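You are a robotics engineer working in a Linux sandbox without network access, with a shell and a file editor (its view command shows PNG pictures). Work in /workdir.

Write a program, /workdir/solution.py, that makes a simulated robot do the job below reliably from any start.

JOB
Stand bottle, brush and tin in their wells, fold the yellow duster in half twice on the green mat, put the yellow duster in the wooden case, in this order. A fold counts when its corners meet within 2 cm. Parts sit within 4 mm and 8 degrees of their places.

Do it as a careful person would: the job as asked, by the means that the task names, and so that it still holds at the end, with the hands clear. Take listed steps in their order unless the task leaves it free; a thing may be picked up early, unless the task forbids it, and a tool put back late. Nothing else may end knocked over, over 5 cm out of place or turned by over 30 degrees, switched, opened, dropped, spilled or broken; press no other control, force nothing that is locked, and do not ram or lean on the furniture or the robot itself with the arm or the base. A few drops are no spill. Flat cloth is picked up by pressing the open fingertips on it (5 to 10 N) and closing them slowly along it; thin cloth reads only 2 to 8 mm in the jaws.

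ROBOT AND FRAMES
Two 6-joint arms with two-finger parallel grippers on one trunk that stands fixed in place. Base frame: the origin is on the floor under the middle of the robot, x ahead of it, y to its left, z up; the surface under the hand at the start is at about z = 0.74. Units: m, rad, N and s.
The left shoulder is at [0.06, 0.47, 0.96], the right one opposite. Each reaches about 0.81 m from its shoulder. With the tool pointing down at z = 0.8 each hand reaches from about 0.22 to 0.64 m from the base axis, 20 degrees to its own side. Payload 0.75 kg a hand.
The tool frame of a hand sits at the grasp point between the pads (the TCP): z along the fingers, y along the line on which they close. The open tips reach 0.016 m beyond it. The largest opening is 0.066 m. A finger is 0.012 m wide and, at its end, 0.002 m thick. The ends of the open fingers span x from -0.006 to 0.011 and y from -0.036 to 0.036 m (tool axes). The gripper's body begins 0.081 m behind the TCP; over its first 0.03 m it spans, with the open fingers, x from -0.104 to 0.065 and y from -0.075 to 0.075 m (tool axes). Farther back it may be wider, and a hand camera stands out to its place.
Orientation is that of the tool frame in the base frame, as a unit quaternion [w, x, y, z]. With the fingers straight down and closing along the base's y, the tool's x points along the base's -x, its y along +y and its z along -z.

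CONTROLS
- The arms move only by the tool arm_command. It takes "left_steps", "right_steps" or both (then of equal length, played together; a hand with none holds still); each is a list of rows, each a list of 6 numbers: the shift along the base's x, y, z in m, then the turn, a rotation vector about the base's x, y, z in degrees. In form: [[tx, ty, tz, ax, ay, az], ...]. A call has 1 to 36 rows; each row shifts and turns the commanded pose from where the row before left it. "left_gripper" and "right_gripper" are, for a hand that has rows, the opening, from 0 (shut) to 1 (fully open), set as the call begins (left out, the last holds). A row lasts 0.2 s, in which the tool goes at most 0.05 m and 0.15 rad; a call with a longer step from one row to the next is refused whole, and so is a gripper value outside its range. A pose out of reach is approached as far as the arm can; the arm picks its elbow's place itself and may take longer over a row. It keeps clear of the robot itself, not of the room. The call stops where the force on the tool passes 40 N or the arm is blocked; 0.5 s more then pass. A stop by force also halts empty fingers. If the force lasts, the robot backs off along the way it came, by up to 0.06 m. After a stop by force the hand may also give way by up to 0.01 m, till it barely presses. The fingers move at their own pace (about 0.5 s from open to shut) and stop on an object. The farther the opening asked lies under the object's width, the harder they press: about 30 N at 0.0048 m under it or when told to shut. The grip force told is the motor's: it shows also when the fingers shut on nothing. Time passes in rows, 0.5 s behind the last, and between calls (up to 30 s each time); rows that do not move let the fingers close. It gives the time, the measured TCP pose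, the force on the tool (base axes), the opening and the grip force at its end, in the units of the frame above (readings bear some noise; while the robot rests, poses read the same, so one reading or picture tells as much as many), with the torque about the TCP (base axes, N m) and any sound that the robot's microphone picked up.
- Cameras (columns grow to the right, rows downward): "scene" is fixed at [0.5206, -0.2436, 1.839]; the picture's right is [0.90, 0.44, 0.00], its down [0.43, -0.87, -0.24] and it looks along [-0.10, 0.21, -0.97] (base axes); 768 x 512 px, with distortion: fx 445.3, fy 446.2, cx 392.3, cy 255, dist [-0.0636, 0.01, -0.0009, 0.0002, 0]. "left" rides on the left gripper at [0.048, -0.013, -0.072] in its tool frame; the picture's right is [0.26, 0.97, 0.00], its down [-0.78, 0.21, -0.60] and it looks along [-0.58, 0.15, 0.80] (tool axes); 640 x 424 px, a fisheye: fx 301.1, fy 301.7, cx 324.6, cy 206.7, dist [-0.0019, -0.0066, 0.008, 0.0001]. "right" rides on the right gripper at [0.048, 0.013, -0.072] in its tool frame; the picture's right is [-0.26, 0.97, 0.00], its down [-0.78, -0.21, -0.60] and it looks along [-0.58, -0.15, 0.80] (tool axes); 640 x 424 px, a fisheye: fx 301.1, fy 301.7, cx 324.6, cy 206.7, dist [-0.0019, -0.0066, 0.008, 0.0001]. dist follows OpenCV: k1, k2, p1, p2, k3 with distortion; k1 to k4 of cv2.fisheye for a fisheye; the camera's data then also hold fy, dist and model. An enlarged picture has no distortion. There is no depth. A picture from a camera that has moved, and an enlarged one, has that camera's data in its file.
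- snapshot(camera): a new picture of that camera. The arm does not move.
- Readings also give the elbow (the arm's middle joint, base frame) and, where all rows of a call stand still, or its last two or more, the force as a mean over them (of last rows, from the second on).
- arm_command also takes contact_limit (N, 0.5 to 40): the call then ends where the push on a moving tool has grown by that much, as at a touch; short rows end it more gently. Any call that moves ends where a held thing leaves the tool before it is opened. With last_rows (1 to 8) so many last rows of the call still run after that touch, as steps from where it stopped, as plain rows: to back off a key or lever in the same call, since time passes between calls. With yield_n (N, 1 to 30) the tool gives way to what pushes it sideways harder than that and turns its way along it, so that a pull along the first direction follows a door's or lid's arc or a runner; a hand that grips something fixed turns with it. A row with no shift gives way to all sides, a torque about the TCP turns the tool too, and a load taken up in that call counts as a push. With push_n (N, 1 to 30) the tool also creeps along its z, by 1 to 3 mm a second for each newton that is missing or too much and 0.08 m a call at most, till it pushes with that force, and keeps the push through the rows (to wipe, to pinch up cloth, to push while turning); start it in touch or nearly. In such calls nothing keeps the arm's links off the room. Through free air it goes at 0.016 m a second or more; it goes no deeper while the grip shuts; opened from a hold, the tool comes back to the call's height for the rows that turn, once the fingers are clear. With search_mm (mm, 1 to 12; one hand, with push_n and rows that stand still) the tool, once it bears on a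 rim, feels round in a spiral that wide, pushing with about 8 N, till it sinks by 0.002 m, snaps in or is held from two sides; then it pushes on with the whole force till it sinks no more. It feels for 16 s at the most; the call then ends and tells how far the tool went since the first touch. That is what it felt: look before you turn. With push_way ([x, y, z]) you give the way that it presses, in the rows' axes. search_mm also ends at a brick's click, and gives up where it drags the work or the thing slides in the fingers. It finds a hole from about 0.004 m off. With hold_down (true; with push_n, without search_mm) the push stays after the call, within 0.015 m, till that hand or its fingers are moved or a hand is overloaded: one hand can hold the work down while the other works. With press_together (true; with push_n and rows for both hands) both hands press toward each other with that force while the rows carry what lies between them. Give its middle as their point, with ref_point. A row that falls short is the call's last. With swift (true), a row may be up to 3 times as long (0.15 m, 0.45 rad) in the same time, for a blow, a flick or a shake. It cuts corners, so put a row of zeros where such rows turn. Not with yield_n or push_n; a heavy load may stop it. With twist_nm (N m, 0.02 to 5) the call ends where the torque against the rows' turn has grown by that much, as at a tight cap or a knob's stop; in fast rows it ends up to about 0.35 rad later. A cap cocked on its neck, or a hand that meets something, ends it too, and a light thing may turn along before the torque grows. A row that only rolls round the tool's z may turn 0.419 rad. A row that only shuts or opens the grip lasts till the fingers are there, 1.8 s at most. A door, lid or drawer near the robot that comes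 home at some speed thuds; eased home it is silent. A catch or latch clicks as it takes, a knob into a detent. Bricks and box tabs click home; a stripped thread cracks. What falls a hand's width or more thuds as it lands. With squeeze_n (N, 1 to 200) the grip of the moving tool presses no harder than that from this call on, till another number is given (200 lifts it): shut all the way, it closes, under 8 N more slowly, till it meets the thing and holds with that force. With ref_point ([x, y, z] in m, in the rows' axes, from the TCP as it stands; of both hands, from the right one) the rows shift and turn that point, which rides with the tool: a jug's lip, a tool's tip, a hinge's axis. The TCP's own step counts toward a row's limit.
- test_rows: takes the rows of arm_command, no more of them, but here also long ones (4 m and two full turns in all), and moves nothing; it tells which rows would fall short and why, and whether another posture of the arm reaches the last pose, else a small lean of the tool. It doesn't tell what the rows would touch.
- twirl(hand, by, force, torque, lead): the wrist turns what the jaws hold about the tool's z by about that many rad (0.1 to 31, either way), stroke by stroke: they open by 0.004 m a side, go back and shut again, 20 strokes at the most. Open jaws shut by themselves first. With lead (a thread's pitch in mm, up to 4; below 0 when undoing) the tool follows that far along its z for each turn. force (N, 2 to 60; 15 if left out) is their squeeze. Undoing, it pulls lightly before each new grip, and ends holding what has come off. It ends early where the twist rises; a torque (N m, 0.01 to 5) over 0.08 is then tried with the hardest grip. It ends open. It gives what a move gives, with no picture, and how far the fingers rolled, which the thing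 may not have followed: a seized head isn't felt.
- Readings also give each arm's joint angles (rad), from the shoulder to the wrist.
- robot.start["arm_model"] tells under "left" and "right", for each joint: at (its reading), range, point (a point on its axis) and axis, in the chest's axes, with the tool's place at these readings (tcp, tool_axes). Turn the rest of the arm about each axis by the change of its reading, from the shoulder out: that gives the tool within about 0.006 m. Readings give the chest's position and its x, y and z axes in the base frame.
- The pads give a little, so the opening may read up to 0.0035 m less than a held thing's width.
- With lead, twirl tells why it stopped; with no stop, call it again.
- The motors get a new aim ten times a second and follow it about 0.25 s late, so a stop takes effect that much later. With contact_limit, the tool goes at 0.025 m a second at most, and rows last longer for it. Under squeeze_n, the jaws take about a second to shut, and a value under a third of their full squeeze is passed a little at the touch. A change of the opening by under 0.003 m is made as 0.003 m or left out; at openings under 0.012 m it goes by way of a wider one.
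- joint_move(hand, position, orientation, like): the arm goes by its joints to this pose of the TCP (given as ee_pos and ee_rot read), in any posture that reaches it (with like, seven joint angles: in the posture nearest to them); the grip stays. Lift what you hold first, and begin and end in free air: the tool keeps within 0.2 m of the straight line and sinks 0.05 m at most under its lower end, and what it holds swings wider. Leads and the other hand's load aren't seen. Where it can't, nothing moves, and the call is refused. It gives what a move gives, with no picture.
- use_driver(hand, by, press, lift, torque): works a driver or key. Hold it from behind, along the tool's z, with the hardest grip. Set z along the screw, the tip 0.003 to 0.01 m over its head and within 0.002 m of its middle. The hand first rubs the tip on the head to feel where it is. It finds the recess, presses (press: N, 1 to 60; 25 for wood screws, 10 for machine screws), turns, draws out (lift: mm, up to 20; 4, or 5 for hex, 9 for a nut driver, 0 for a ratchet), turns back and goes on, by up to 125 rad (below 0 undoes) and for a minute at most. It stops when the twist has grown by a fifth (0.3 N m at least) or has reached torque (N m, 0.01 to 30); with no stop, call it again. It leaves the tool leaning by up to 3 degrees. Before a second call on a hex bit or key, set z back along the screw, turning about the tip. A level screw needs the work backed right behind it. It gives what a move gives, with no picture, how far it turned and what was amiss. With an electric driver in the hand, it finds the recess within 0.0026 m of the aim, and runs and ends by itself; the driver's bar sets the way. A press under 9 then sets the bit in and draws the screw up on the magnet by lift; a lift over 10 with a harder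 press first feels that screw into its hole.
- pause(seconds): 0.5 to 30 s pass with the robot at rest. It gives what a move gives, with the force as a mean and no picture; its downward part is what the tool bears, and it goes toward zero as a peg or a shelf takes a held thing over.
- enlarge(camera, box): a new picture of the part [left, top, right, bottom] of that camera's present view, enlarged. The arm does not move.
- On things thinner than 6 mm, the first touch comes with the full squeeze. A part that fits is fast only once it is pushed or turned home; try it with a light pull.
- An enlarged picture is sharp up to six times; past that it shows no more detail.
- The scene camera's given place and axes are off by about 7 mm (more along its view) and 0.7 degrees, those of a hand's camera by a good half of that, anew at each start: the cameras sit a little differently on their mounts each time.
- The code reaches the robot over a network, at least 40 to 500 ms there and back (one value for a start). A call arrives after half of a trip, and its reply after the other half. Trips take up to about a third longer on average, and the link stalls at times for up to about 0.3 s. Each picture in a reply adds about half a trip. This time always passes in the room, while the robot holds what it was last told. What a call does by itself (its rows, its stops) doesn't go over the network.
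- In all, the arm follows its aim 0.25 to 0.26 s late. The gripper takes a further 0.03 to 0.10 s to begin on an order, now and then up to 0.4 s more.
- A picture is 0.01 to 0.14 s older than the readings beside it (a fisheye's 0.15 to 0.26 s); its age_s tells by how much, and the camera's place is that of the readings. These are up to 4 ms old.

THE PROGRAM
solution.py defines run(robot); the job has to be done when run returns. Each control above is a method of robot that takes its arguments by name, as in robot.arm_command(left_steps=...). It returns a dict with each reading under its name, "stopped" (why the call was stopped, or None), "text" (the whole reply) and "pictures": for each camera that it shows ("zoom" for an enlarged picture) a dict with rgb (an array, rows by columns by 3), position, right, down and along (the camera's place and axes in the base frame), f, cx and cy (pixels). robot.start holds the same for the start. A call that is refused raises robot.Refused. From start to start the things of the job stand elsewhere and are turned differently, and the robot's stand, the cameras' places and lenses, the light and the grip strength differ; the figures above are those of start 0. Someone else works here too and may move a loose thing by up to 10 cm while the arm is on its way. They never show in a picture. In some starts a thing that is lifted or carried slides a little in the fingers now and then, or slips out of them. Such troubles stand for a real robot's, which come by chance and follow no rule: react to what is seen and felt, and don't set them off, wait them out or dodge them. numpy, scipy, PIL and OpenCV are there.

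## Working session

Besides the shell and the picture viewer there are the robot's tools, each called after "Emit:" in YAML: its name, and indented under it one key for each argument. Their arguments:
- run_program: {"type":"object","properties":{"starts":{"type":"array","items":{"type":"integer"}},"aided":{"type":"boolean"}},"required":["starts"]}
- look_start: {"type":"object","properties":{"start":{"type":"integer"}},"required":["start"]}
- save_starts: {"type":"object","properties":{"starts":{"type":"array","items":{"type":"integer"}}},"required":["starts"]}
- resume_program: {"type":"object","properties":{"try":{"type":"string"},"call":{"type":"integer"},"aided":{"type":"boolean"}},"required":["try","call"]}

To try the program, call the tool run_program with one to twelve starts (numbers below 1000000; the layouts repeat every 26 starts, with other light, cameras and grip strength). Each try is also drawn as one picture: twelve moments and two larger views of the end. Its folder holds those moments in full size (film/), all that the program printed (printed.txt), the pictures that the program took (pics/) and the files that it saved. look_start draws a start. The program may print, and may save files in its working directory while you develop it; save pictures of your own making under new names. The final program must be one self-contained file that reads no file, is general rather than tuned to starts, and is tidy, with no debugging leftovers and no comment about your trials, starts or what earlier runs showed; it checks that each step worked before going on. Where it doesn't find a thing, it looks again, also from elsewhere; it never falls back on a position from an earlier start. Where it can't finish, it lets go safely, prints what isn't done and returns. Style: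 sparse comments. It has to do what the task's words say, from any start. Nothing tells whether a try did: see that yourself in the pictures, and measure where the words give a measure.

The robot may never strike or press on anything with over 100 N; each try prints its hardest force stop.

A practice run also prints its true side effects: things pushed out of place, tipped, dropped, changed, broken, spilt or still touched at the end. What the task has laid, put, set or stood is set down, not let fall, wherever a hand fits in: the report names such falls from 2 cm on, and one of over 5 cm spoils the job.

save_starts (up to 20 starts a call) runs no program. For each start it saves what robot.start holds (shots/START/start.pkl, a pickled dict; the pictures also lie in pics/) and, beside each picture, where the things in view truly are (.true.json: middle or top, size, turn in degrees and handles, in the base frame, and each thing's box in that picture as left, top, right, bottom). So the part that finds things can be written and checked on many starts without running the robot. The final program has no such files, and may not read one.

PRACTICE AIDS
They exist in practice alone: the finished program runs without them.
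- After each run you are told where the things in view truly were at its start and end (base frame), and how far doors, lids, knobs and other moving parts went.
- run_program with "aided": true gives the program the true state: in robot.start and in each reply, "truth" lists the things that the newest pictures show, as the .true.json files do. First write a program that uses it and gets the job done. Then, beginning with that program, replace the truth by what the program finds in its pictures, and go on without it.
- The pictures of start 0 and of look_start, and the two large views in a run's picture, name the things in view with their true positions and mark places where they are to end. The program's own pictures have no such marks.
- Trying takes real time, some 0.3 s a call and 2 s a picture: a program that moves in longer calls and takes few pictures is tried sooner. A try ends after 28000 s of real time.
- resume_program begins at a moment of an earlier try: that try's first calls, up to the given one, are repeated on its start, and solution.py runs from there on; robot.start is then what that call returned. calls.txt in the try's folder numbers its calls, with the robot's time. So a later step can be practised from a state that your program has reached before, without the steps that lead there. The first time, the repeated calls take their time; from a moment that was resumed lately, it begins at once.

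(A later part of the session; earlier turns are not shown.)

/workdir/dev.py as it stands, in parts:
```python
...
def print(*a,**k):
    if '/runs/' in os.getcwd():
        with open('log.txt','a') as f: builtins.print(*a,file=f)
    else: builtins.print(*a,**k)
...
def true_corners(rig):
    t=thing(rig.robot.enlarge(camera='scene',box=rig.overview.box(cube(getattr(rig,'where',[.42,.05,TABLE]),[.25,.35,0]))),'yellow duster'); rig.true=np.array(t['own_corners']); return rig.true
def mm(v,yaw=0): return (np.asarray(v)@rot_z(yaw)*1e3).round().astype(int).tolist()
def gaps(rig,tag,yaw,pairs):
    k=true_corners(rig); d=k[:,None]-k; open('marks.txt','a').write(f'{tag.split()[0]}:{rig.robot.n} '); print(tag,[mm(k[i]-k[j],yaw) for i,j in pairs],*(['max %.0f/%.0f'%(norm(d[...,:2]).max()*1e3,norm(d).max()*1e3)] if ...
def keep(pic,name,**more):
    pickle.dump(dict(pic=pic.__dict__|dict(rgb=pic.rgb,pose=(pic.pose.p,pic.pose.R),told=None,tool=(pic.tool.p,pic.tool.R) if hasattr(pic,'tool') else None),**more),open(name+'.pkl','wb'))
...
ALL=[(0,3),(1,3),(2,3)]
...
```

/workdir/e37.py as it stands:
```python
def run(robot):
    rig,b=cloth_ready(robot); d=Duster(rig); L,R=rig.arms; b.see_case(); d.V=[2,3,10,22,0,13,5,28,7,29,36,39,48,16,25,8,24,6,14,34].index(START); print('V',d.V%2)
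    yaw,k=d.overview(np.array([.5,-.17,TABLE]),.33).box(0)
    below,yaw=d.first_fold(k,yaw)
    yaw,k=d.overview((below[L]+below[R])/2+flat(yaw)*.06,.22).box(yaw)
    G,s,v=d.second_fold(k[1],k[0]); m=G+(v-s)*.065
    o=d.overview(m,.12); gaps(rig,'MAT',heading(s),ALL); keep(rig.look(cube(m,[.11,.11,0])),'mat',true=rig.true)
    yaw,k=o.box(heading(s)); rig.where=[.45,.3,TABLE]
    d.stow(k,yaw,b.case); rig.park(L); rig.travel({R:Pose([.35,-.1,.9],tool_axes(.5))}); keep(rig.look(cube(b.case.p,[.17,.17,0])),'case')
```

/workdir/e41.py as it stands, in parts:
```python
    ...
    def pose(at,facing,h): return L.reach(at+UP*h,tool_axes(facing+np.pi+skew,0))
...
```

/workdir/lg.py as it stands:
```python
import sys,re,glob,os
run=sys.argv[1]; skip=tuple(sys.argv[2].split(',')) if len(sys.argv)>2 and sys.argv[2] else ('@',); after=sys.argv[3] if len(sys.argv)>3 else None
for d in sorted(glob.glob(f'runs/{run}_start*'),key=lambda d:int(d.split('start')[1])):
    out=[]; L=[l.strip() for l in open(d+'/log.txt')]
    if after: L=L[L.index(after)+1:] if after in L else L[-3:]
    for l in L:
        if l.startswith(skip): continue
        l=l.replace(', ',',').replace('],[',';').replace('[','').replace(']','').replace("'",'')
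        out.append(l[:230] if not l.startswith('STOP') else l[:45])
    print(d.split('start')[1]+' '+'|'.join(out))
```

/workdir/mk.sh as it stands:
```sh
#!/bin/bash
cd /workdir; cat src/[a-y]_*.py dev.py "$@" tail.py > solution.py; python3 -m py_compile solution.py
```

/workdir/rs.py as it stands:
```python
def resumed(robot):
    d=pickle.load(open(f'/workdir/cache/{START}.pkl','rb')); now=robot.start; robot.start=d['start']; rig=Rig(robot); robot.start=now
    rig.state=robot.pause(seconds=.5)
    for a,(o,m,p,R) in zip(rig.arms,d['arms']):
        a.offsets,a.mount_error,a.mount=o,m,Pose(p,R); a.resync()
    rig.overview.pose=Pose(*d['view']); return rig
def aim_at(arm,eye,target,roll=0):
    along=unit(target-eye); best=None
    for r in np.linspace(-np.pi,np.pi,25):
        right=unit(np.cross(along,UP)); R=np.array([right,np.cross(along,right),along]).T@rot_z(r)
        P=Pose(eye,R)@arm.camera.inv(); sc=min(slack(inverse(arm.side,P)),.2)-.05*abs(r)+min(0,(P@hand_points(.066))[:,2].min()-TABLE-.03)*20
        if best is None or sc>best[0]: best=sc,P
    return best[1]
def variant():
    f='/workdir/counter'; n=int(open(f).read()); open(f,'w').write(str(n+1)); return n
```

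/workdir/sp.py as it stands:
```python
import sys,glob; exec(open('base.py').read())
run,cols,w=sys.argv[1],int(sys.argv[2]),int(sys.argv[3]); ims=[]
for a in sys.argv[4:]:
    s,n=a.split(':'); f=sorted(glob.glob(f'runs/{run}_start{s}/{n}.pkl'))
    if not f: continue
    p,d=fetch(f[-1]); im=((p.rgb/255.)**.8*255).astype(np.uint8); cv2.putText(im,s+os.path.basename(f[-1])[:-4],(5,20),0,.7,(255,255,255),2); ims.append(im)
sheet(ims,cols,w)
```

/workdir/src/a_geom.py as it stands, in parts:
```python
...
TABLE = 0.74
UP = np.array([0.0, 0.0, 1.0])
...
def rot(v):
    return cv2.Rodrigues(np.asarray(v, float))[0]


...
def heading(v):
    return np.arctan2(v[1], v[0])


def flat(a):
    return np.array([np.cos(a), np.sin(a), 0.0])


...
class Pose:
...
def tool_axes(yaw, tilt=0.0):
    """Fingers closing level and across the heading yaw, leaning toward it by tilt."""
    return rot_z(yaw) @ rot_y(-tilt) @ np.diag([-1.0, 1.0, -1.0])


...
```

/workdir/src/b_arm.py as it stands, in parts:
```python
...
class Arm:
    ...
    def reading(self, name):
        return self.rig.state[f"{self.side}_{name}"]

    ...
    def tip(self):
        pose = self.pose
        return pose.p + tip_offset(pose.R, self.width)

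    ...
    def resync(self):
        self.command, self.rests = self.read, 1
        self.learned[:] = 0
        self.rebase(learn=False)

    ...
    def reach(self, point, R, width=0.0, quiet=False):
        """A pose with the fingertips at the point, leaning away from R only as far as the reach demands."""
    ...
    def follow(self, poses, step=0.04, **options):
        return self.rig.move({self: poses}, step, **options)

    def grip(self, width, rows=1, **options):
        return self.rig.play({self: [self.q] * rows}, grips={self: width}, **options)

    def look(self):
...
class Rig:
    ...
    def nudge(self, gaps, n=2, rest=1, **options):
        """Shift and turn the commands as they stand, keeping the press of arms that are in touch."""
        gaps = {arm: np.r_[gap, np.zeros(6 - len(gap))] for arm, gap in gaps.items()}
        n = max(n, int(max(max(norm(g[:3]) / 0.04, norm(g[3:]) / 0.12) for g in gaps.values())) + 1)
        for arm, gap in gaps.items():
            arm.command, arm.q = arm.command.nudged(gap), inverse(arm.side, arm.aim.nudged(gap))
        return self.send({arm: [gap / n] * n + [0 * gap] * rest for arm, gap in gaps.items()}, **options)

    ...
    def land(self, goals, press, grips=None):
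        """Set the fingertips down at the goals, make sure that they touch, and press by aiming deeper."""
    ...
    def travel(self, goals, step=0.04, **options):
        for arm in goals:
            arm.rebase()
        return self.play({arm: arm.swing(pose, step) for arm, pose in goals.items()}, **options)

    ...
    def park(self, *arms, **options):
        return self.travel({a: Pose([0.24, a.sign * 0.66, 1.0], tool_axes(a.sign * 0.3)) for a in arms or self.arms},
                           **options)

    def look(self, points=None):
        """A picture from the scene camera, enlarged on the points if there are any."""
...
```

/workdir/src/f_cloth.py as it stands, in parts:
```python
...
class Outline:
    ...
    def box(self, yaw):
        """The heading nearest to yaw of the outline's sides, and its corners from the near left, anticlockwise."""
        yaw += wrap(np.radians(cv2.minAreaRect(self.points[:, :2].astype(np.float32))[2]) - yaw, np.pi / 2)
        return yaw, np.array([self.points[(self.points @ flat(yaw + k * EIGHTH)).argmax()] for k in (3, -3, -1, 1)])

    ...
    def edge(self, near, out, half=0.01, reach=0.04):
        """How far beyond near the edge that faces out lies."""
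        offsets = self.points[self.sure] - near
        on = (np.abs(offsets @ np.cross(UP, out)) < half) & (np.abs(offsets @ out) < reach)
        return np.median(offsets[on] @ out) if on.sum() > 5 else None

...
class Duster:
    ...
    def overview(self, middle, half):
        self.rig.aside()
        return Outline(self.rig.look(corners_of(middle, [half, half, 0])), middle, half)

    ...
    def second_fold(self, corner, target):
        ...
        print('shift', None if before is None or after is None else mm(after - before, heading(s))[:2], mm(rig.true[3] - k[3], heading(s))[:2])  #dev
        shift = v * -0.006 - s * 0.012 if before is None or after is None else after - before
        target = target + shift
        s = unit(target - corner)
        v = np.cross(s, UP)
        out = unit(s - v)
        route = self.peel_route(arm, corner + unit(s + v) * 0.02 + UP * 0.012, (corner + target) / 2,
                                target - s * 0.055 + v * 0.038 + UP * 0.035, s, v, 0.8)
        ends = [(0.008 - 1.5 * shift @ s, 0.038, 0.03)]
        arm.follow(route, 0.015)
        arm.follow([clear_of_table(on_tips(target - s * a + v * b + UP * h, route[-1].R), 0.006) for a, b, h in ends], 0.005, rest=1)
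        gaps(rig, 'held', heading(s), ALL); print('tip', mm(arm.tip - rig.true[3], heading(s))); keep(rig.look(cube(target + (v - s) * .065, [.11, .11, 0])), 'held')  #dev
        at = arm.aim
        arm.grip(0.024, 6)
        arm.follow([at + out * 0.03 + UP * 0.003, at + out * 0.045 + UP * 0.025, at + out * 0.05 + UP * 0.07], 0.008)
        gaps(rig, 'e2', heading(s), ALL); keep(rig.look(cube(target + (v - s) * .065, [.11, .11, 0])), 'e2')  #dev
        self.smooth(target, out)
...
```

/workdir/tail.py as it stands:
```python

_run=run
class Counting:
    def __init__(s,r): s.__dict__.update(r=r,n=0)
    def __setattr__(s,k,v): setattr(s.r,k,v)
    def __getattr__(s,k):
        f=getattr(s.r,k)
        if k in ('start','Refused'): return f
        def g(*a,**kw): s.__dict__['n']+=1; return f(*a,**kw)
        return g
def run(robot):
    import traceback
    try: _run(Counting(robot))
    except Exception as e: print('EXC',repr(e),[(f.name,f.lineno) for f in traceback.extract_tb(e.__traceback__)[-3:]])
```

View /workdir/v/a.png

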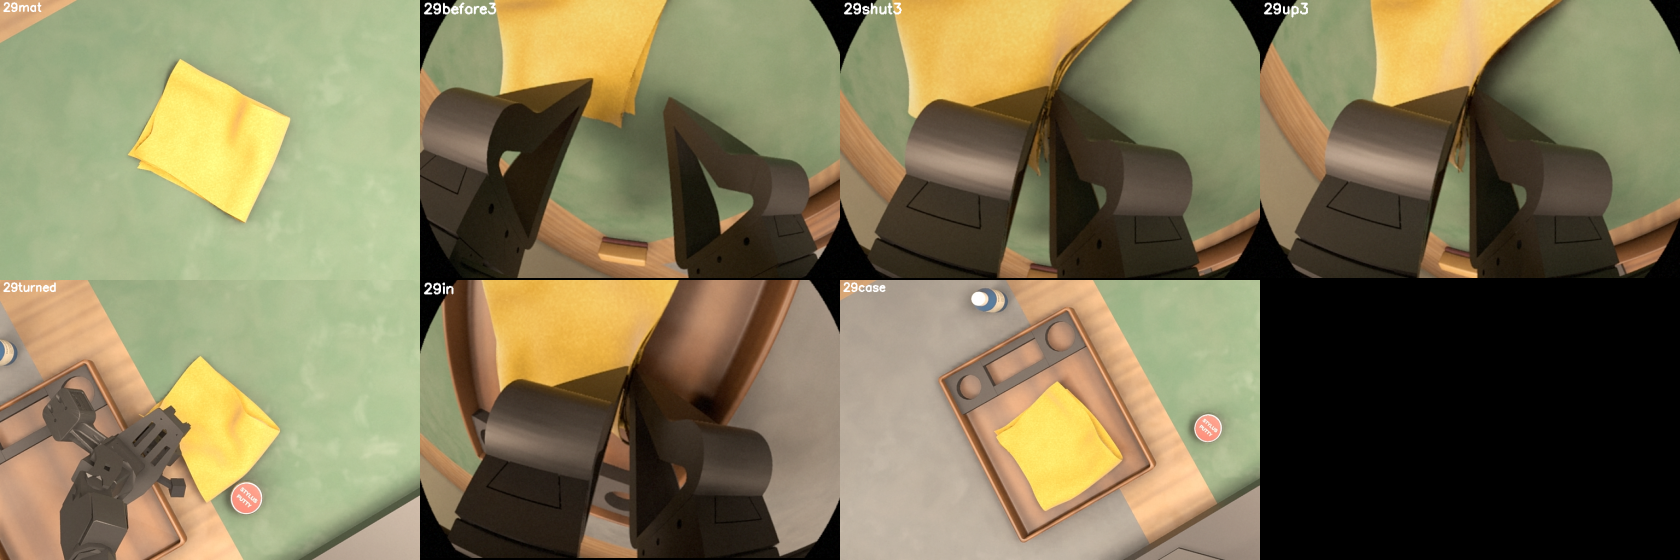

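```bash
cd /workdir; sed -i 's/ends = \[(0.008 - 1.5 \* shift @ s, 0.038, 0.03)\]/ends = [(0.010 - 1.5 * shift @ s, 0.033, 0.03)]/' src/f_cloth.py; grep -n "ends = \[(" src/f_cloth.py; ./mk.sh e37.py
```

```text
333:        ends = [(0.010 - 1.5 * shift @ s, 0.033, 0.03)]
```

Emit:
run_program:
  starts: [2,3,10,22,0,13,5,28,7,36]
  aided: true

```text
start 2: the program ran to its end; ended at 194 s after 135 calls; force stops 2, the hardest at 40 N; side effects: none; picture: runs/093_start2/film.png
truly, at the start (base frame, m): fluid bottle middle [0.62, 0.411, 0.782], turned -1.0 degrees; record brush middle [0.516, 0.405, 0.759], turned -2.0 degrees; putty tin middle [0.314, 0.382, 0.757], turned -145.0 degrees; yellow duster middle [0.555, -0.097, 0.74], its own corners [[0.384, 0.004, 0.741], [0.474, -0.271, 0.741], [0.717, -0.196, 0.741], [0.627, 0.078, 0.743]], 100% lying open; green mat top [0.435, 0.07, 0.74], turned 90.0 degrees; wooden case top [0.496, 0.21, 0.745], turned -90.0 degrees
truly, at the end (base frame, m): fluid bottle middle [0.62, 0.438, 0.782], turned -40.0 degrees; record brush middle [0.421, 0.643, 0.759], turned 0.0 degrees; putty tin middle [0.246, 0.419, 0.757], turned -33.0 degrees; yellow duster middle [0.373, 0.454, 0.757], its own corners [[0.452, 0.391, 0.745], [0.439, 0.378, 0.771], [0.417, 0.597, 0.746], [0.439, 0.398, 0.741]], 39% lying open; green mat top [0.435, 0.07, 0.74], turned 90.0 degrees; wooden case top [0.367, 0.522, 0.745], turned -90.0 degrees; wooden case middle [0.396, 0.523, 0.755], turned -90.0 degrees; scrap tray middle [0.49, -0.4, 0.752], turned -90.0 degrees

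start 3: the program ran to its end; ended at 212 s after 136 calls; force stops 1, the hardest at 40 N; side effects: none; picture: runs/093_start3/film.png
truly, at the start (base frame, m): fluid bottle middle [0.598, 0.371, 0.782], turned 158.0 degrees; record brush middle [0.685, 0.352, 0.759], turned 141.0 degrees; putty tin middle [0.308, 0.308, 0.757], turned 151.0 degrees; yellow duster middle [0.498, -0.175, 0.74], its own corners [[0.372, -0.02, 0.741], [0.362, -0.309, 0.741], [0.615, -0.323, 0.741], [0.625, -0.035, 0.743]], 100% lying open; green mat top [0.435, 0.02, 0.74], turned 90.0 degrees; wooden case top [0.496, 0.16, 0.745], turned -90.0 degrees
truly, at the end (base frame, m): fluid bottle middle [0.584, 0.497, 0.782], turned 42.0 degrees; record brush middle [0.685, 0.352, 0.759], turned 141.0 degrees; putty tin middle [0.273, 0.325, 0.757], turned -166.0 degrees; yellow duster middle [0.357, 0.46, 0.76], its own corners [[0.431, 0.391, 0.764], [0.432, 0.402, 0.781], [0.423, 0.58, 0.746], [0.426, 0.396, 0.763]], 36% lying open; green mat top [0.435, 0.02, 0.74], turned 90.0 degrees; wooden case top [0.366, 0.52, 0.745], turned -91.0 degrees; wooden case middle [0.395, 0.52, 0.755], turned -91.0 degrees; scrap tray middle [0.49, -0.45, 0.752], turned -90.0 degrees

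start 10: the program ran to its end; ended at 209 s after 132 calls; force stops 1, the hardest at 40 N; side effects: none; picture: runs/093_start10/film.png
truly, at the start (base frame, m): fluid bottle middle [0.644, 0.43, 0.782], turned 54.0 degrees; record brush middle [0.479, 0.422, 0.759], turned 15.0 degrees; putty tin middle [0.575, 0.385, 0.757], turned -39.0 degrees; yellow duster middle [0.55, -0.104, 0.74], its own corners [[0.44, 0.063, 0.741], [0.401, -0.224, 0.741], [0.651, -0.264, 0.741], [0.691, 0.022, 0.743]], 100% lying open; green mat top [0.435, 0.07, 0.74], turned 90.0 degrees; wooden case top [0.496, 0.21, 0.745], turned -90.0 degrees; wooden case middle [0.525, 0.21, 0.755], turned -90.0 degrees
truly, at the end (base frame, m): fluid bottle middle [0.644, 0.43, 0.782], turned 54.0 degrees; record brush middle [0.404, 0.65, 0.759], turned -21.0 degrees; putty tin middle [0.537, 0.635, 0.757], turned 164.0 degrees; yellow duster middle [0.377, 0.434, 0.764], its own corners [[0.454, 0.357, 0.743], [0.39, 0.4, 0.771], [0.399, 0.579, 0.765], [0.44, 0.358, 0.741]], 35% lying open; green mat top [0.435, 0.07, 0.74], turned 90.0 degrees; wooden case top [0.373, 0.515, 0.745], turned -92.0 degrees; wooden case middle [0.402, 0.514, 0.755], turned -92.0 degrees; scrap tray middle [0.49, -0.4, 0.752], turned -90.0 degrees

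start 22: the program ran to its end; ended at 193 s after 133 calls; force stops 0; side effects: none; picture: runs/093_start22/film.png
truly, at the start (base frame, m): fluid bottle middle [0.701, 0.239, 0.782], turned -169.0 degrees; record brush middle [0.372, 0.361, 0.759], turned 133.0 degrees; putty tin middle [0.455, 0.34, 0.757], turned 44.0 degrees; yellow duster middle [0.549, -0.145, 0.74], its own corners [[0.435, 0.018, 0.741], [0.403, -0.27, 0.741], [0.655, -0.303, 0.741], [0.686, -0.015, 0.743]], 100% lying open; green mat top [0.435, 0.02, 0.74], turned 90.0 degrees; wooden case top [0.496, 0.16, 0.745], turned -90.0 degrees; wooden case middle [0.525, 0.16, 0.755], turned -90.0 degrees
truly, at the end (base frame, m): fluid bottle middle [0.701, 0.239, 0.782], turned -169.0 degrees; record brush middle [0.255, 0.598, 0.759], turned -104.0 degrees; putty tin middle [0.365, 0.666, 0.757], turned 15.0 degrees; yellow duster middle [0.373, 0.481, 0.755], its own corners [[0.454, 0.405, 0.77], [0.433, 0.59, 0.754], [0.433, 0.591, 0.755], [0.442, 0.401, 0.765]], 38% lying open; wooden case top [0.376, 0.518, 0.745], turned -91.0 degrees; wooden case middle [0.405, 0.518, 0.755], turned -91.0 degrees; scrap tray middle [0.49, -0.45, 0.752], turned -90.0 degrees

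start 0: the program ran to its end; ended at 224 s after 135 calls; force stops 1, the hardest at 42 N; side effects: none; picture: runs/093_start0/film.png
truly, at the start (base frame, m): fluid bottle middle [0.514, 0.292, 0.782], turned -84.0 degrees; record brush middle [0.303, 0.301, 0.759], turned 68.0 degrees; putty tin middle [0.591, 0.306, 0.757], turned -131.0 degrees; yellow duster middle [0.525, -0.204, 0.74], its own corners [[0.407, -0.043, 0.741], [0.382, -0.331, 0.741], [0.634, -0.359, 0.741], [0.659, -0.071, 0.743]], 100% lying open; green mat top [0.435, -0.03, 0.74], turned 90.0 degrees; wooden case top [0.496, 0.11, 0.745], turned -90.0 degrees; wooden case middle [0.525, 0.11, 0.755], turned -90.0 degrees
truly, at the end (base frame, m): fluid bottle middle [0.465, 0.649, 0.782], turned 42.0 degrees; record brush middle [0.264, 0.326, 0.759], turned 101.0 degrees; putty tin middle [0.566, 0.542, 0.757], turned 81.0 degrees; yellow duster middle [0.369, 0.456, 0.756], its own corners [[0.465, 0.381, 0.742], [0.384, 0.594, 0.755], [0.389, 0.587, 0.752], [0.448, 0.373, 0.741]], 37% lying open; green mat top [0.435, -0.03, 0.74], turned 90.0 degrees; wooden case top [0.355, 0.53, 0.745], turned -91.0 degrees; wooden case middle [0.384, 0.529, 0.755], turned -91.0 degrees

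start 13: the program ran to its end; ended at 261 s after 141 calls; force stops 2, the hardest at 40 N; side effects: none; picture: runs/093_start13/film.png
truly, at the start (base frame, m): fluid bottle middle [0.661, 0.303, 0.782], turned -94.0 degrees; record brush middle [0.467, 0.367, 0.759], turned -27.0 degrees; putty tin middle [0.346, 0.286, 0.757], turned -169.0 degrees; yellow duster middle [0.499, -0.167, 0.74], its own corners [[0.367, -0.018, 0.741], [0.369, -0.307, 0.741], [0.622, -0.31, 0.741], [0.62, -0.021, 0.743]], 100% lying open; green mat top [0.435, 0.02, 0.74], turned 90.0 degrees; wooden case top [0.496, 0.16, 0.745], turned -90.0 degrees; wooden case middle [0.525, 0.16, 0.755], turned -90.0 degrees
truly, at the end (base frame, m): fluid bottle middle [0.661, 0.303, 0.782], turned -94.0 degrees; record brush middle [0.383, 0.659, 0.759], turned -21.0 degrees; putty tin middle [0.281, 0.321, 0.757], turned -64.0 degrees; yellow duster middle [0.363, 0.528, 0.75], its own corners [[0.425, 0.592, 0.746], [0.434, 0.587, 0.757], [0.425, 0.589, 0.76], [0.426, 0.577, 0.746]], 27% lying open; green mat top [0.435, 0.02, 0.74], turned 90.0 degrees; wooden case top [0.371, 0.517, 0.745], turned -91.0 degrees; wooden case middle [0.4, 0.516, 0.755], turned -91.0 degrees; scrap tray middle [0.49, -0.45, 0.752], turned -90.0 degrees

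start 5: the program ran to its end; ended at 239 s after 132 calls; force stops 0; side effects: none; picture: runs/093_start5/film.png
truly, at the start (base frame, m): fluid bottle middle [0.699, 0.239, 0.782], turned 128.0 degrees; record brush middle [0.219, 0.2, 0.759], turned -72.0 degrees; putty tin middle [0.565, 0.284, 0.757], turned -22.0 degrees; yellow duster middle [0.568, -0.205, 0.74], its own corners [[0.402, -0.096, 0.741], [0.479, -0.374, 0.741], [0.725, -0.312, 0.741], [0.648, -0.034, 0.743]], 100% lying open; green mat top [0.435, -0.03, 0.74], turned 90.0 degrees; wooden case top [0.496, 0.11, 0.745], turned -90.0 degrees; wooden case middle [0.525, 0.11, 0.755], turned -90.0 degrees
truly, at the end (base frame, m): fluid bottle middle [0.699, 0.239, 0.782], turned 128.0 degrees; record brush middle [0.219, 0.2, 0.759], turned -72.0 degrees; putty tin middle [0.524, 0.643, 0.757], turned 170.0 degrees; yellow duster middle [0.369, 0.472, 0.756], its own corners [[0.457, 0.396, 0.766], [0.424, 0.591, 0.753], [0.405, 0.594, 0.755], [0.435, 0.383, 0.741]], 37% lying open; green mat top [0.435, -0.03, 0.74], turned 90.0 degrees; wooden case top [0.371, 0.521, 0.745], turned -91.0 degrees; wooden case middle [0.4, 0.521, 0.755], turned -91.0 degrees; scrap tray middle [0.49, -0.5, 0.752], turned -90.0 degrees

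start 28: the program ran to its end; ended at 190 s after 135 calls; force stops 2, the hardest at 40 N; side effects: none; picture: runs/093_start28/film.png
truly, at the start (base frame, m): fluid bottle middle [0.62, 0.411, 0.782], turned -1.0 degrees; record brush middle [0.516, 0.405, 0.759], turned -2.0 degrees; putty tin middle [0.314, 0.382, 0.757], turned -145.0 degrees; yellow duster middle [0.555, -0.097, 0.74], its own corners [[0.384, 0.004, 0.741], [0.474, -0.27, 0.741], [0.717, -0.196, 0.741], [0.627, 0.078, 0.743]], 100% lying open; green mat top [0.435, 0.07, 0.74], turned 90.0 degrees; wooden case top [0.496, 0.21, 0.745], turned -90.0 degrees; wooden case middle [0.525, 0.21, 0.755], turned -90.0 degrees
truly, at the end (base frame, m): fluid bottle middle [0.62, 0.438, 0.782], turned -34.0 degrees; record brush middle [0.417, 0.641, 0.759], turned 0.0 degrees; putty tin middle [0.244, 0.42, 0.757], turned -27.0 degrees; yellow duster middle [0.356, 0.532, 0.753], its own corners [[0.42, 0.599, 0.746], [0.421, 0.588, 0.754], [0.418, 0.59, 0.756], [0.423, 0.585, 0.746]], 25% lying open; green mat top [0.435, 0.07, 0.74], turned 90.0 degrees; wooden case top [0.365, 0.521, 0.745], turned -90.0 degrees; wooden case middle [0.394, 0.521, 0.755], turned -90.0 degrees; scrap tray middle [0.49, -0.4, 0.752], turned -90.0 degrees

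start 7: the program ran to its end; ended at 199 s after 137 calls; force stops 1, the hardest at 40 N; side effects: none; picture: runs/093_start7/film.png
truly, at the start (base frame, m): fluid bottle middle [0.598, 0.258, 0.782], turned -57.0 degrees; record brush middle [0.428, 0.308, 0.759], turned -35.0 degrees; putty tin middle [0.57, 0.319, 0.757], turned -83.0 degrees; yellow duster middle [0.516, -0.206, 0.74], its own corners [[0.422, -0.03, 0.741], [0.356, -0.311, 0.741], [0.602, -0.375, 0.741], [0.668, -0.093, 0.743]], 100% lying open; green mat top [0.435, -0.03, 0.74], turned 90.0 degrees; wooden case top [0.496, 0.11, 0.745], turned -90.0 degrees; wooden case middle [0.525, 0.11, 0.755], turned -90.0 degrees
truly, at the end (base frame, m): fluid bottle middle [0.583, 0.493, 0.782], turned 86.0 degrees; record brush middle [0.317, 0.647, 0.759], turned -1.0 degrees; putty tin middle [0.52, 0.647, 0.757], turned 141.0 degrees; yellow duster middle [0.356, 0.454, 0.762], its own corners [[0.442, 0.391, 0.756], [0.404, 0.406, 0.777], [0.399, 0.539, 0.75], [0.429, 0.394, 0.741]], 31% lying open; green mat top [0.435, -0.03, 0.74], turned 90.0 degrees; wooden case top [0.364, 0.526, 0.745], turned -91.0 degrees; wooden case middle [0.393, 0.525, 0.755], turned -91.0 degrees

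start 36: the program ran to its end; ended at 217 s after 133 calls; force stops 1, the hardest at 40 N; side effects: none; picture: runs/093_start36/film.png
truly, at the start (base frame, m): fluid bottle middle [0.644, 0.43, 0.782], turned 54.0 degrees; record brush middle [0.479, 0.422, 0.759], turned 15.0 degrees; putty tin middle [0.575, 0.385, 0.757], turned -39.0 degrees; yellow duster middle [0.55, -0.104, 0.74], its own corners [[0.44, 0.063, 0.741], [0.401, -0.224, 0.741], [0.651, -0.264, 0.741], [0.691, 0.022, 0.743]], 100% lying open; green mat top [0.435, 0.07, 0.74], turned 90.0 degrees; wooden case top [0.496, 0.21, 0.745], turned -90.0 degrees; wooden case middle [0.525, 0.21, 0.755], turned -90.0 degrees
truly, at the end (base frame, m): fluid bottle middle [0.644, 0.43, 0.782], turned 54.0 degrees; record brush middle [0.403, 0.65, 0.759], turned -20.0 degrees; putty tin middle [0.537, 0.635, 0.757], turned 160.0 degrees; yellow duster middle [0.385, 0.445, 0.762], its own corners [[0.429, 0.382, 0.747], [0.431, 0.375, 0.761], [0.424, 0.586, 0.752], [0.411, 0.369, 0.741]], 29% lying open; green mat top [0.435, 0.07, 0.74], turned 90.0 degrees; wooden case top [0.374, 0.514, 0.745], turned -92.0 degrees; wooden case middle [0.403, 0.514, 0.755], turned -92.0 degrees; scrap tray middle [0.49, -0.4, 0.752], turned -90.0 degrees
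```

```bash
cd /workdir; python3 lg.py 093 wall,case,at,off,moved,land,astride,scoop,STOP,below,own,h1,stair,dep,up2,out,pin,blunt,G,F,V,turned,up,in,iron
```

```text
0 e1 5,3,12;5,18,1|shift -7,5 -7,4|held 8,-3,9;-21,-32,31;-17,-28,46 max 41/57|tip -18,-47,29|e2 5,-5,13;-11,-18,24;-4,-28,26 max 28/38|MAT 9,-3,4;-5,-8,14;4,-24,11 max 24/27|shut 1.4 10,4,3;-9,-7,18;6,-13,11 max 22/27|CASE 17,8,1;-69,220,14;-63,213,11 max 230/231
2 e1 -3,1,11;-6,12,1|shift -13,6 -13,6|held 3,9,5;-33,-33,54;-24,-27,50 max 55/74|tip -31,-35,35|e2 2,8,6;5,-2,12;-2,-8,9 max 16/17|MAT 1,10,3;4,1,5;-4,1,6 max 10/10|shut 1.7 3,9,5;7,-3,8;-3,3,14 max 12/15|CASE 13,-7,4;0,-20,30;-25,199,5 max 220/222
3 e1 2,-2,7;4,3,3|shift -11,6 -11,6|held 4,-1,4;-28,-35,52;-22,-31,55 max 48/69|tip -22,-35,37|e2 4,-1,5;-3,3,14;0,-9,15 max 12/17|MAT 5,0,3;0,5,10;1,-6,5 max 11/12|shut 2.0 6,-1,0;-5,0,8;-4,-10,3 max 13/13|CASE 5,-5,1;6,6,18;-7,184,-17 max 189/190
5 e1 0,-19,7;-3,-5,9|shift -17,8 -17,9|held -13,9,7;-38,-38,53;-38,-35,55 max 54/76|tip -40,-34,32|e2 -15,10,1;7,26,8;-5,18,3 max 27/28|MAT -16,12,1;5,27,7;-11,23,3 max 27/28|shut 2.0 -14,13,6;5,14,14;-10,5,20 max 19/23|CASE 22,13,25;-15,208,12;-34,210,14 max 213/214
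7 e1 3,-4,18;-11,34,0|shift -11,7 -9,5|held -8,10,15;-33,-32,40;-24,-24,46 max 50/61|tip -28,-35,31|e2 -8,10,14;-27,-18,20;-15,-23,24 max 34/38|MAT -6,13,11;-20,-17,9;-10,-20,12 max 33/33|shut 2.2 -4,13,12;-20,-11,11;-8,-15,16 max 28/28|CASE 13,-3,15;-25,11,36;-33,144,9 max 154/154
10 e1 -4,-1,11;9,37,3|shift -16,9 -16,10|held 3,6,5;-110,-90,14;-35,-30,53 max 149/149|tip -30,-25,33|e2 3,5,7;-111,-91,14;-26,-9,44 max 149/149|MAT 2,9,5;-115,-89,14;-29,11,21 max 153/153|shut 2.9 4,7,5;-116,-84,14;-20,-7,19 max 151/151|CASE 14,-1,2;-51,41,30;-45,220,24 max 229/230
13 e1 -8,-7,7;7,3,9|shift -5,3 -5,3|held 0,10,5;-25,-31,42;-17,-26,47 max 48/61|tip -17,-26,29|e2 1,9,1;6,-4,23;-1,-9,16 max 18/26|MAT 0,11,0;8,4,10;-1,0,9 max 12/15|shut 2.7 1,7,8;15,-6,12;10,-8,13 max 19/20|CASE -1,15,0;8,10,11;-1,12,14 max 15/18
22 e1 3,-4,2;1,11,5|shift -15,7 -14,7|held -1,3,0;-33,-31,42;-30,-27,48 max 47/63|tip -34,-27,29|e2 -1,4,0;-8,24,6;-12,5,24 max 25/27|MAT -2,5,0;-8,24,10;-12,13,8 max 25/27|shut 1.9 0,3,0;-8,15,15;-10,7,21 max 17/24|CASE 12,4,5;-12,189,-11;-12,190,-10 max 190/190
28 e1 -5,-5,5;11,6,1|shift -6,5 -6,4|held -4,10,6;-21,-30,44;-19,-26,52 max 44/61|tip -20,-33,36|e2 -4,10,6;-6,-7,18;-6,-12,12 max 22/23|MAT 0,8,1;-1,-4,7;-4,-4,8 max 12/14|shut 2.9 1,5,14;4,-6,12;1,-6,18 max 11/19|CASE -3,14,0;-2,3,8;-5,5,10 max 14/14
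36 e1 -7,-16,1;2,-3,4|shift -13,8 -12,7|held -9,14,0;-36,-32,59;-31,-33,57 max 53/79|tip -25,-27,35|e2 -11,16,0;5,7,8;-1,5,8 max 19/20|MAT -11,17,0;5,9,6;-2,8,6 max 20/20|shut 1.6 -10,9,0;7,1,9;-4,4,21 max 19/22|CASE 18,13,6;20,6,20;9,217,11 max 217/218
```

```bash
cd /workdir; for s in 0 2 3 5 7 13 22 28 36; do echo $s $(sed -n '/^MAT/,/^up /p' runs/093_start$s/log.txt | cut -c1-60| tr '\n' '|'); done; python3 sp.py 093 6 320 2:before3 2:shut3 2:up3 3:before3 3:shut3 3:up3 0:before3 0:shut3 0:up3 22:before3 22:shut3 22:up3 36:before3 36:shut3 36:up3 28:before3 28:shut3 28:up3
```

```text
0 MAT [[9, -3, 4], [-5, -8, 14], [4, -24, 11]] max 24/27|land ['2.4>1.4 F10']|land ['1.4>1.5 F12']|shut 1.4 [[10, 4, 3], [-9, -7, 18], [6, -13, 11]] max 22/27|up [[14, 1, 4], [-15, 11, 54], [0, 10, 40]] max 31/59|
2 MAT [[1, 10, 3], [4, 1, 5], [-4, 1, 6]] max 10/10|land ['3.1>0.9 F8']|land ['0.9>0.8 F11']|STOP row 3 (left hand): the held thing left the tool; the co|shut 1.7 [[3, 9, 5], [7, -3, 8], [-3, 3, 14]] max 12/15|up [[4, 9, 5], [8, -4, 9], [-6, 12, 60]] max 21/62|
3 MAT [[5, 0, 3], [0, 5, 10], [1, -6, 5]] max 11/12|land ['0.6>0.4 F10']|shut 2.0 [[6, -1, 0], [-5, 0, 8], [-4, -10, 3]] max 13/13|up [[6, 0, 2], [-4, 5, 7], [-15, 31, 15]] max 38/40|
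5 MAT [[-16, 12, 1], [5, 27, 7], [-11, 23, 3]] max 27/28|land ['1.6>1.4 F12']|STOP row 3 (left hand): the held thing left the tool; the co|shut 2.0 [[-14, 13, 6], [5, 14, 14], [-10, 5, 20]] max 19/23|up [[-12, 13, 5], [5, 35, 43], [-8, 20, 52]] max 35/56|
7 MAT [[-6, 13, 11], [-20, -17, 9], [-10, -20, 12]] max 33/33|land ['3.0>0.8 F3']|land ['0.8>0.1 F8']|STOP row 3 (left hand): the held thing left the tool; the co|shut 2.2 [[-4, 13, 12], [-20, -11, 11], [-8, -15, 16]] max 2|up [[-5, 14, 11], [-22, -15, 11], [-38, 24, 8]] max 45/45|
13 MAT [[0, 11, 0], [8, 4, 10], [-1, 0, 9]] max 12/15|land ['0.6>0.3 F9']|shut 2.7 [[1, 7, 8], [15, -6, 12], [10, -8, 13]] max 19/20|up [[2, 4, 16], [12, -14, 28], [5, -15, 34]] max 20/37|
22 MAT [[-2, 5, 0], [-8, 24, 10], [-12, 13, 8]] max 25/27|land ['1.7>1.6 F8']|STOP row 3 (left hand): the held thing left the tool; the co|shut 1.9 [[0, 3, 0], [-8, 15, 15], [-10, 7, 21]] max 17/24|up [[2, 5, 0], [-9, 30, 49], [-8, 22, 57]] max 31/62|
28 MAT [[0, 8, 1], [-1, -4, 7], [-4, -4, 8]] max 12/14|land ['0.1>0.1 F12']|STOP row 2 (left hand): the held thing left the tool; the co|STOP row 3 (left hand): the held thing left the tool; the co|shut 2.9 [[1, 5, 14], [4, -6, 12], [1, -6, 18]] max 11/19|up [[4, 1, 18], [7, -18, 18], [6, -18, 23]] max 19/30|
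36 MAT [[-11, 17, 0], [5, 9, 6], [-2, 8, 6]] max 20/20|land ['-0.2>-0.6 F8']|STOP row 3 (left hand): the held thing left the tool; the co|shut 1.6 [[-10, 9, 0], [7, 1, 9], [-4, 4, 21]] max 19/22|up [[-9, 11, 0], [8, 3, 8], [-7, 15, 63]] max 19/65|
```

View /workdir/v/a.png

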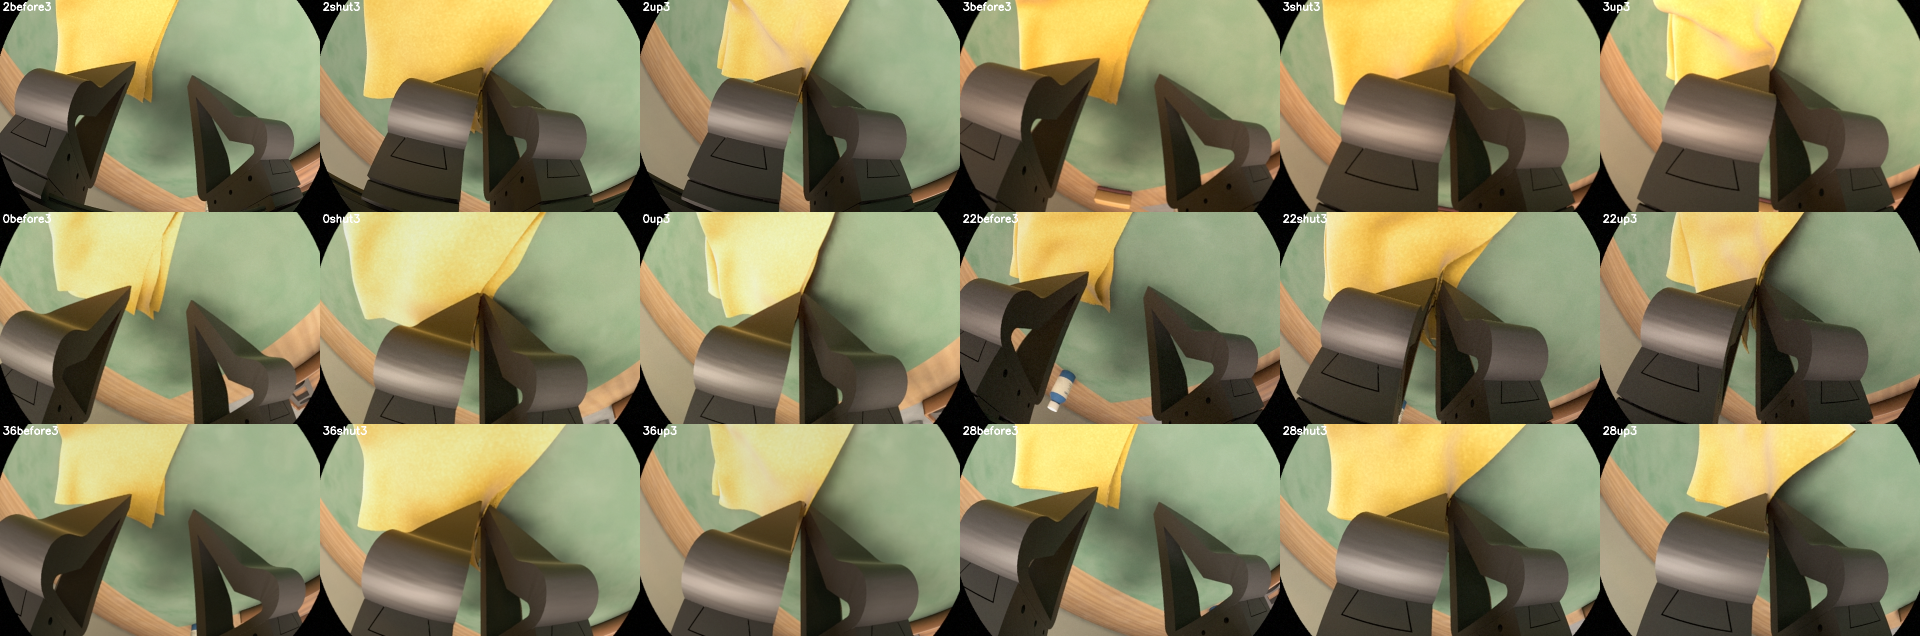

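```bash
cd /workdir; cat runs/093_start2/marks.txt; echo; cat runs/093_start3/marks.txt; cat > e43.py <<'E'
def pinch(d,edge,v,depth,tilt,press,fwd=0,extra=.0005):
    rig,arm=d.rig,d.rig.left; width=depth+.012; d.skew=0
    def clamp(p,w):
        lean=rot(np.cross(v,UP)*tilt); return arm.reach(p-lean@v*w/2,lean@tool_axes(heading(v)+np.pi/2,fwd))
    rig.travel({arm: clamp(edge + v * (depth - 0.01) + UP * 0.05, width)}, grips={arm: width}, rest=1)
    outline = d.outline(arm, edge)
    point = edge + v * (depth - ((outline and outline.edge(edge, -v, 0.02)) or 0))
    rig.land({arm: clamp(point + UP * width * np.sin(tilt), width)}, press)
    log=[]; last=width
    for opening in [*np.linspace(width, 0.009, 7)[1:], 0.0]:
        ahead = (point - arm.tip) @ v - max(opening, 0.004) / 2 + 0.001
        st=rig.nudge({arm: v * np.clip(ahead, 0, 0.008)-UP*(extra+(last-opening)/2*np.sin(tilt))}, 2, 1, grips={arm: opening}); last=opening
        log.append('%.0f:%.1f:%.0f%s'%(arm.width*1e3,(arm.tip[2]-TABLE)*1e3,arm.reading('force')[2],'!' if st else ''))
        if st: rig.nudge({arm:-UP*.004})
    rig.nudge({arm: np.zeros(3)}, 2, 0); arm.resync(); print(*log,'lean %.2f'%abs(arm.pose.R[2,1]))
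    keep(arm.look(),'shut3'); gaps(rig,'shut %.1f'%(arm.width*1e3),heading(v)+np.pi/2,ALL)
    arm.follow([clamp(point - v * 0.005 + UP * 0.02,0), clamp(point - v * 0.025 + UP * 0.04,0)],0.01, free=False, holding=True, rest=1)
    keep(arm.look(),'up3'); k=true_corners(rig); print('Z',mm(k[:,2][:,None]*UP-UP*TABLE)[::1].__repr__().replace('0, 0, ',''))
    arm.follow([clamp(point - v * 0.06 + UP * 0.03,0),clamp(point - v * 0.08 + UP * 0.012,0)],.01,rest=1); arm.grip(.022,5); arm.follow([arm.aim+UP*.02,arm.aim+UP*.07],.01); gaps(rig,'end',heading(v)+np.pi/2,ALL)
def run(robot):
    rig=resumed(robot); d=Duster(rig); L,R=rig.arms; rig.where=[.45,.15,TABLE]; V=variant()
    yaw,k=d.overview(np.array([.5,.08,TABLE]),.15).box(.5)
    s,v=flat(yaw),flat(yaw-np.pi/2)
    a=[(.026,.17,.004),(.026,.08,.004),(.026,0,.004),(.036,.08,.004),(.026,.3,.004),(.026,.1,.004,.5)][V%6]; print('V',a)
    pinch(d,k[3]-s*.055,v,*a)
    rig.park(L); rig.travel({R:Pose([.35,-.1,.9],tool_axes(.5))})
E
echo 0 > counter; ./mk.sh rs.py e43.py
```

```text
h1:41 e1:44 up2:67 held:72 e2:76 iron:92 MAT:102 shut:120 up:123 turned:125 in:129 CASE:132 
h1:44 e1:47 up2:70 held:75 e2:79 iron:94 MAT:104 shut:121 up:124 turned:126 in:130 CASE:133 
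```

Emit:
resume_program:
  try: "093_start2"
  call: 102
  aided: true

```text
start 2: the program ran to its end; ended at 187 s after 31 calls; force stops 2, the hardest at 40 N; side effects: none; picture: runs/094_start2/film.png
truly, at the start (base frame, m): fluid bottle middle [0.62, 0.411, 0.782], turned -1.0 degrees; record brush middle [0.516, 0.405, 0.759], turned -2.0 degrees; putty tin middle [0.314, 0.382, 0.757], turned -145.0 degrees; yellow duster middle [0.555, -0.097, 0.74], its own corners [[0.384, 0.004, 0.741], [0.474, -0.271, 0.741], [0.717, -0.196, 0.741], [0.627, 0.078, 0.743]], 100% lying open; green mat top [0.435, 0.07, 0.74], turned 90.0 degrees; wooden case top [0.496, 0.21, 0.745], turned -90.0 degrees
truly, at the end (base frame, m): fluid bottle middle [0.62, 0.438, 0.782], turned -40.0 degrees; record brush middle [0.421, 0.643, 0.759], turned 0.0 degrees; putty tin middle [0.246, 0.419, 0.757], turned -33.0 degrees; yellow duster middle [0.478, 0.134, 0.744], its own corners [[0.5, 0.224, 0.747], [0.51, 0.219, 0.75], [0.502, 0.217, 0.752], [0.503, 0.214, 0.741]], 27% lying open; green mat top [0.435, 0.07, 0.74], turned 90.0 degrees; wooden case top [0.367, 0.522, 0.745], turned -90.0 degrees; wooden case middle [0.396, 0.523, 0.755], turned -90.0 degrees; scrap tray middle [0.49, -0.4, 0.752], turned -90.0 degrees
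```

Emit:
resume_program:
  try: "093_start2"
  call: 102
  aided: true

```text
start 2: the program ran to its end; ended at 185 s after 30 calls; force stops 0; side effects: none; picture: runs/095_start2/film.png
truly, at the start (base frame, m): fluid bottle middle [0.62, 0.411, 0.782], turned -1.0 degrees; record brush middle [0.516, 0.405, 0.759], turned -2.0 degrees; putty tin middle [0.314, 0.382, 0.757], turned -145.0 degrees; yellow duster middle [0.555, -0.097, 0.74], its own corners [[0.384, 0.004, 0.741], [0.474, -0.271, 0.741], [0.717, -0.196, 0.741], [0.627, 0.078, 0.743]], 100% lying open; green mat top [0.435, 0.07, 0.74], turned 90.0 degrees; wooden case top [0.496, 0.21, 0.745], turned -90.0 degrees
truly, at the end (base frame, m): fluid bottle middle [0.62, 0.438, 0.782], turned -40.0 degrees; record brush middle [0.421, 0.643, 0.759], turned 0.0 degrees; putty tin middle [0.246, 0.419, 0.757], turned -33.0 degrees; yellow duster middle [0.475, 0.139, 0.745], its own corners [[0.498, 0.223, 0.751], [0.505, 0.221, 0.751], [0.492, 0.216, 0.755], [0.501, 0.214, 0.741]], 26% lying open; green mat top [0.435, 0.07, 0.74], turned 90.0 degrees; wooden case top [0.367, 0.522, 0.745], turned -90.0 degrees; wooden case middle [0.396, 0.523, 0.755], turned -90.0 degrees; scrap tray middle [0.49, -0.4, 0.752], turned -90.0 degrees
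```

Emit:
resume_program:
  try: "093_start2"
  call: 102
  aided: true

```text
start 2: the program ran to its end; ended at 184 s after 29 calls; force stops 0; side effects: none; picture: runs/096_start2/film.png
truly, at the start (base frame, m): fluid bottle middle [0.62, 0.411, 0.782], turned -1.0 degrees; record brush middle [0.516, 0.405, 0.759], turned -2.0 degrees; putty tin middle [0.314, 0.382, 0.757], turned -145.0 degrees; yellow duster middle [0.555, -0.097, 0.74], its own corners [[0.384, 0.004, 0.741], [0.474, -0.271, 0.741], [0.717, -0.196, 0.741], [0.627, 0.078, 0.743]], 100% lying open; green mat top [0.435, 0.07, 0.74], turned 90.0 degrees; wooden case top [0.496, 0.21, 0.745], turned -90.0 degrees
truly, at the end (base frame, m): fluid bottle middle [0.62, 0.438, 0.782], turned -40.0 degrees; record brush middle [0.421, 0.643, 0.759], turned 0.0 degrees; putty tin middle [0.246, 0.419, 0.757], turned -33.0 degrees; yellow duster middle [0.494, 0.12, 0.745], its own corners [[0.557, 0.177, 0.745], [0.489, 0.23, 0.745], [0.484, 0.225, 0.746], [0.554, 0.166, 0.741]], 35% lying open; green mat top [0.435, 0.07, 0.74], turned 90.0 degrees; wooden case top [0.367, 0.522, 0.745], turned -90.0 degrees; wooden case middle [0.396, 0.523, 0.755], turned -90.0 degrees; scrap tray middle [0.49, -0.4, 0.752], turned -90.0 degrees
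```

Emit:
resume_program:
  try: "093_start2"
  call: 102
  aided: true

```text
start 2: the program ran to its end; ended at 189 s after 29 calls; force stops 0; side effects: none; picture: runs/097_start2/film.png
truly, at the start (base frame, m): fluid bottle middle [0.62, 0.411, 0.782], turned -1.0 degrees; record brush middle [0.516, 0.405, 0.759], turned -2.0 degrees; putty tin middle [0.314, 0.382, 0.757], turned -145.0 degrees; yellow duster middle [0.555, -0.097, 0.74], its own corners [[0.384, 0.004, 0.741], [0.474, -0.271, 0.741], [0.717, -0.196, 0.741], [0.627, 0.078, 0.743]], 100% lying open; green mat top [0.435, 0.07, 0.74], turned 90.0 degrees; wooden case top [0.496, 0.21, 0.745], turned -90.0 degrees
truly, at the end (base frame, m): fluid bottle middle [0.62, 0.438, 0.782], turned -40.0 degrees; record brush middle [0.421, 0.643, 0.759], turned 0.0 degrees; putty tin middle [0.246, 0.419, 0.757], turned -33.0 degrees; yellow duster middle [0.506, 0.105, 0.745], its own corners [[0.565, 0.159, 0.741], [0.487, 0.22, 0.745], [0.482, 0.217, 0.747], [0.562, 0.144, 0.741]], 36% lying open; green mat top [0.435, 0.07, 0.74], turned 90.0 degrees; wooden case top [0.367, 0.522, 0.745], turned -90.0 degrees; wooden case middle [0.396, 0.523, 0.755], turned -90.0 degrees; scrap tray middle [0.49, -0.4, 0.752], turned -90.0 degrees
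```

Emit:
resume_program:
  try: "093_start2"
  call: 102
  aided: true

```text
start 2: the program ran to its end; ended at 184 s after 30 calls; force stops 1, the hardest at 40 N; side effects: none; picture: runs/098_start2/film.png
truly, at the start (base frame, m): fluid bottle middle [0.62, 0.411, 0.782], turned -1.0 degrees; record brush middle [0.516, 0.405, 0.759], turned -2.0 degrees; putty tin middle [0.314, 0.382, 0.757], turned -145.0 degrees; yellow duster middle [0.555, -0.097, 0.74], its own corners [[0.384, 0.004, 0.741], [0.474, -0.271, 0.741], [0.717, -0.196, 0.741], [0.627, 0.078, 0.743]], 100% lying open; green mat top [0.435, 0.07, 0.74], turned 90.0 degrees; wooden case top [0.496, 0.21, 0.745], turned -90.0 degrees
truly, at the end (base frame, m): fluid bottle middle [0.62, 0.438, 0.782], turned -40.0 degrees; record brush middle [0.421, 0.643, 0.759], turned 0.0 degrees; putty tin middle [0.246, 0.419, 0.757], turned -33.0 degrees; yellow duster middle [0.489, 0.124, 0.747], its own corners [[0.507, 0.22, 0.746], [0.515, 0.217, 0.747], [0.506, 0.214, 0.749], [0.566, 0.162, 0.741]], 28% lying open; green mat top [0.435, 0.07, 0.74], turned 90.0 degrees; wooden case top [0.367, 0.522, 0.745], turned -90.0 degrees; wooden case middle [0.396, 0.523, 0.755], turned -90.0 degrees; scrap tray middle [0.49, -0.4, 0.752], turned -90.0 degrees
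```

Emit:
resume_program:
  try: "093_start2"
  call: 102
  aided: true

```text
start 2: the program ran to its end; ended at 185 s after 30 calls; force stops 0; side effects: none; picture: runs/099_start2/film.png
truly, at the start (base frame, m): fluid bottle middle [0.62, 0.411, 0.782], turned -1.0 degrees; record brush middle [0.516, 0.405, 0.759], turned -2.0 degrees; putty tin middle [0.314, 0.382, 0.757], turned -145.0 degrees; yellow duster middle [0.555, -0.097, 0.74], its own corners [[0.384, 0.004, 0.741], [0.474, -0.271, 0.741], [0.717, -0.196, 0.741], [0.627, 0.078, 0.743]], 100% lying open; green mat top [0.435, 0.07, 0.74], turned 90.0 degrees; wooden case top [0.496, 0.21, 0.745], turned -90.0 degrees
truly, at the end (base frame, m): fluid bottle middle [0.62, 0.438, 0.782], turned -40.0 degrees; record brush middle [0.421, 0.643, 0.759], turned 0.0 degrees; putty tin middle [0.246, 0.419, 0.757], turned -33.0 degrees; yellow duster middle [0.477, 0.134, 0.744], its own corners [[0.506, 0.223, 0.748], [0.514, 0.216, 0.749], [0.506, 0.214, 0.753], [0.506, 0.213, 0.741]], 27% lying open; green mat top [0.435, 0.07, 0.74], turned 90.0 degrees; wooden case top [0.367, 0.522, 0.745], turned -90.0 degrees; wooden case middle [0.396, 0.523, 0.755], turned -90.0 degrees; scrap tray middle [0.49, -0.4, 0.752], turned -90.0 degrees
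```

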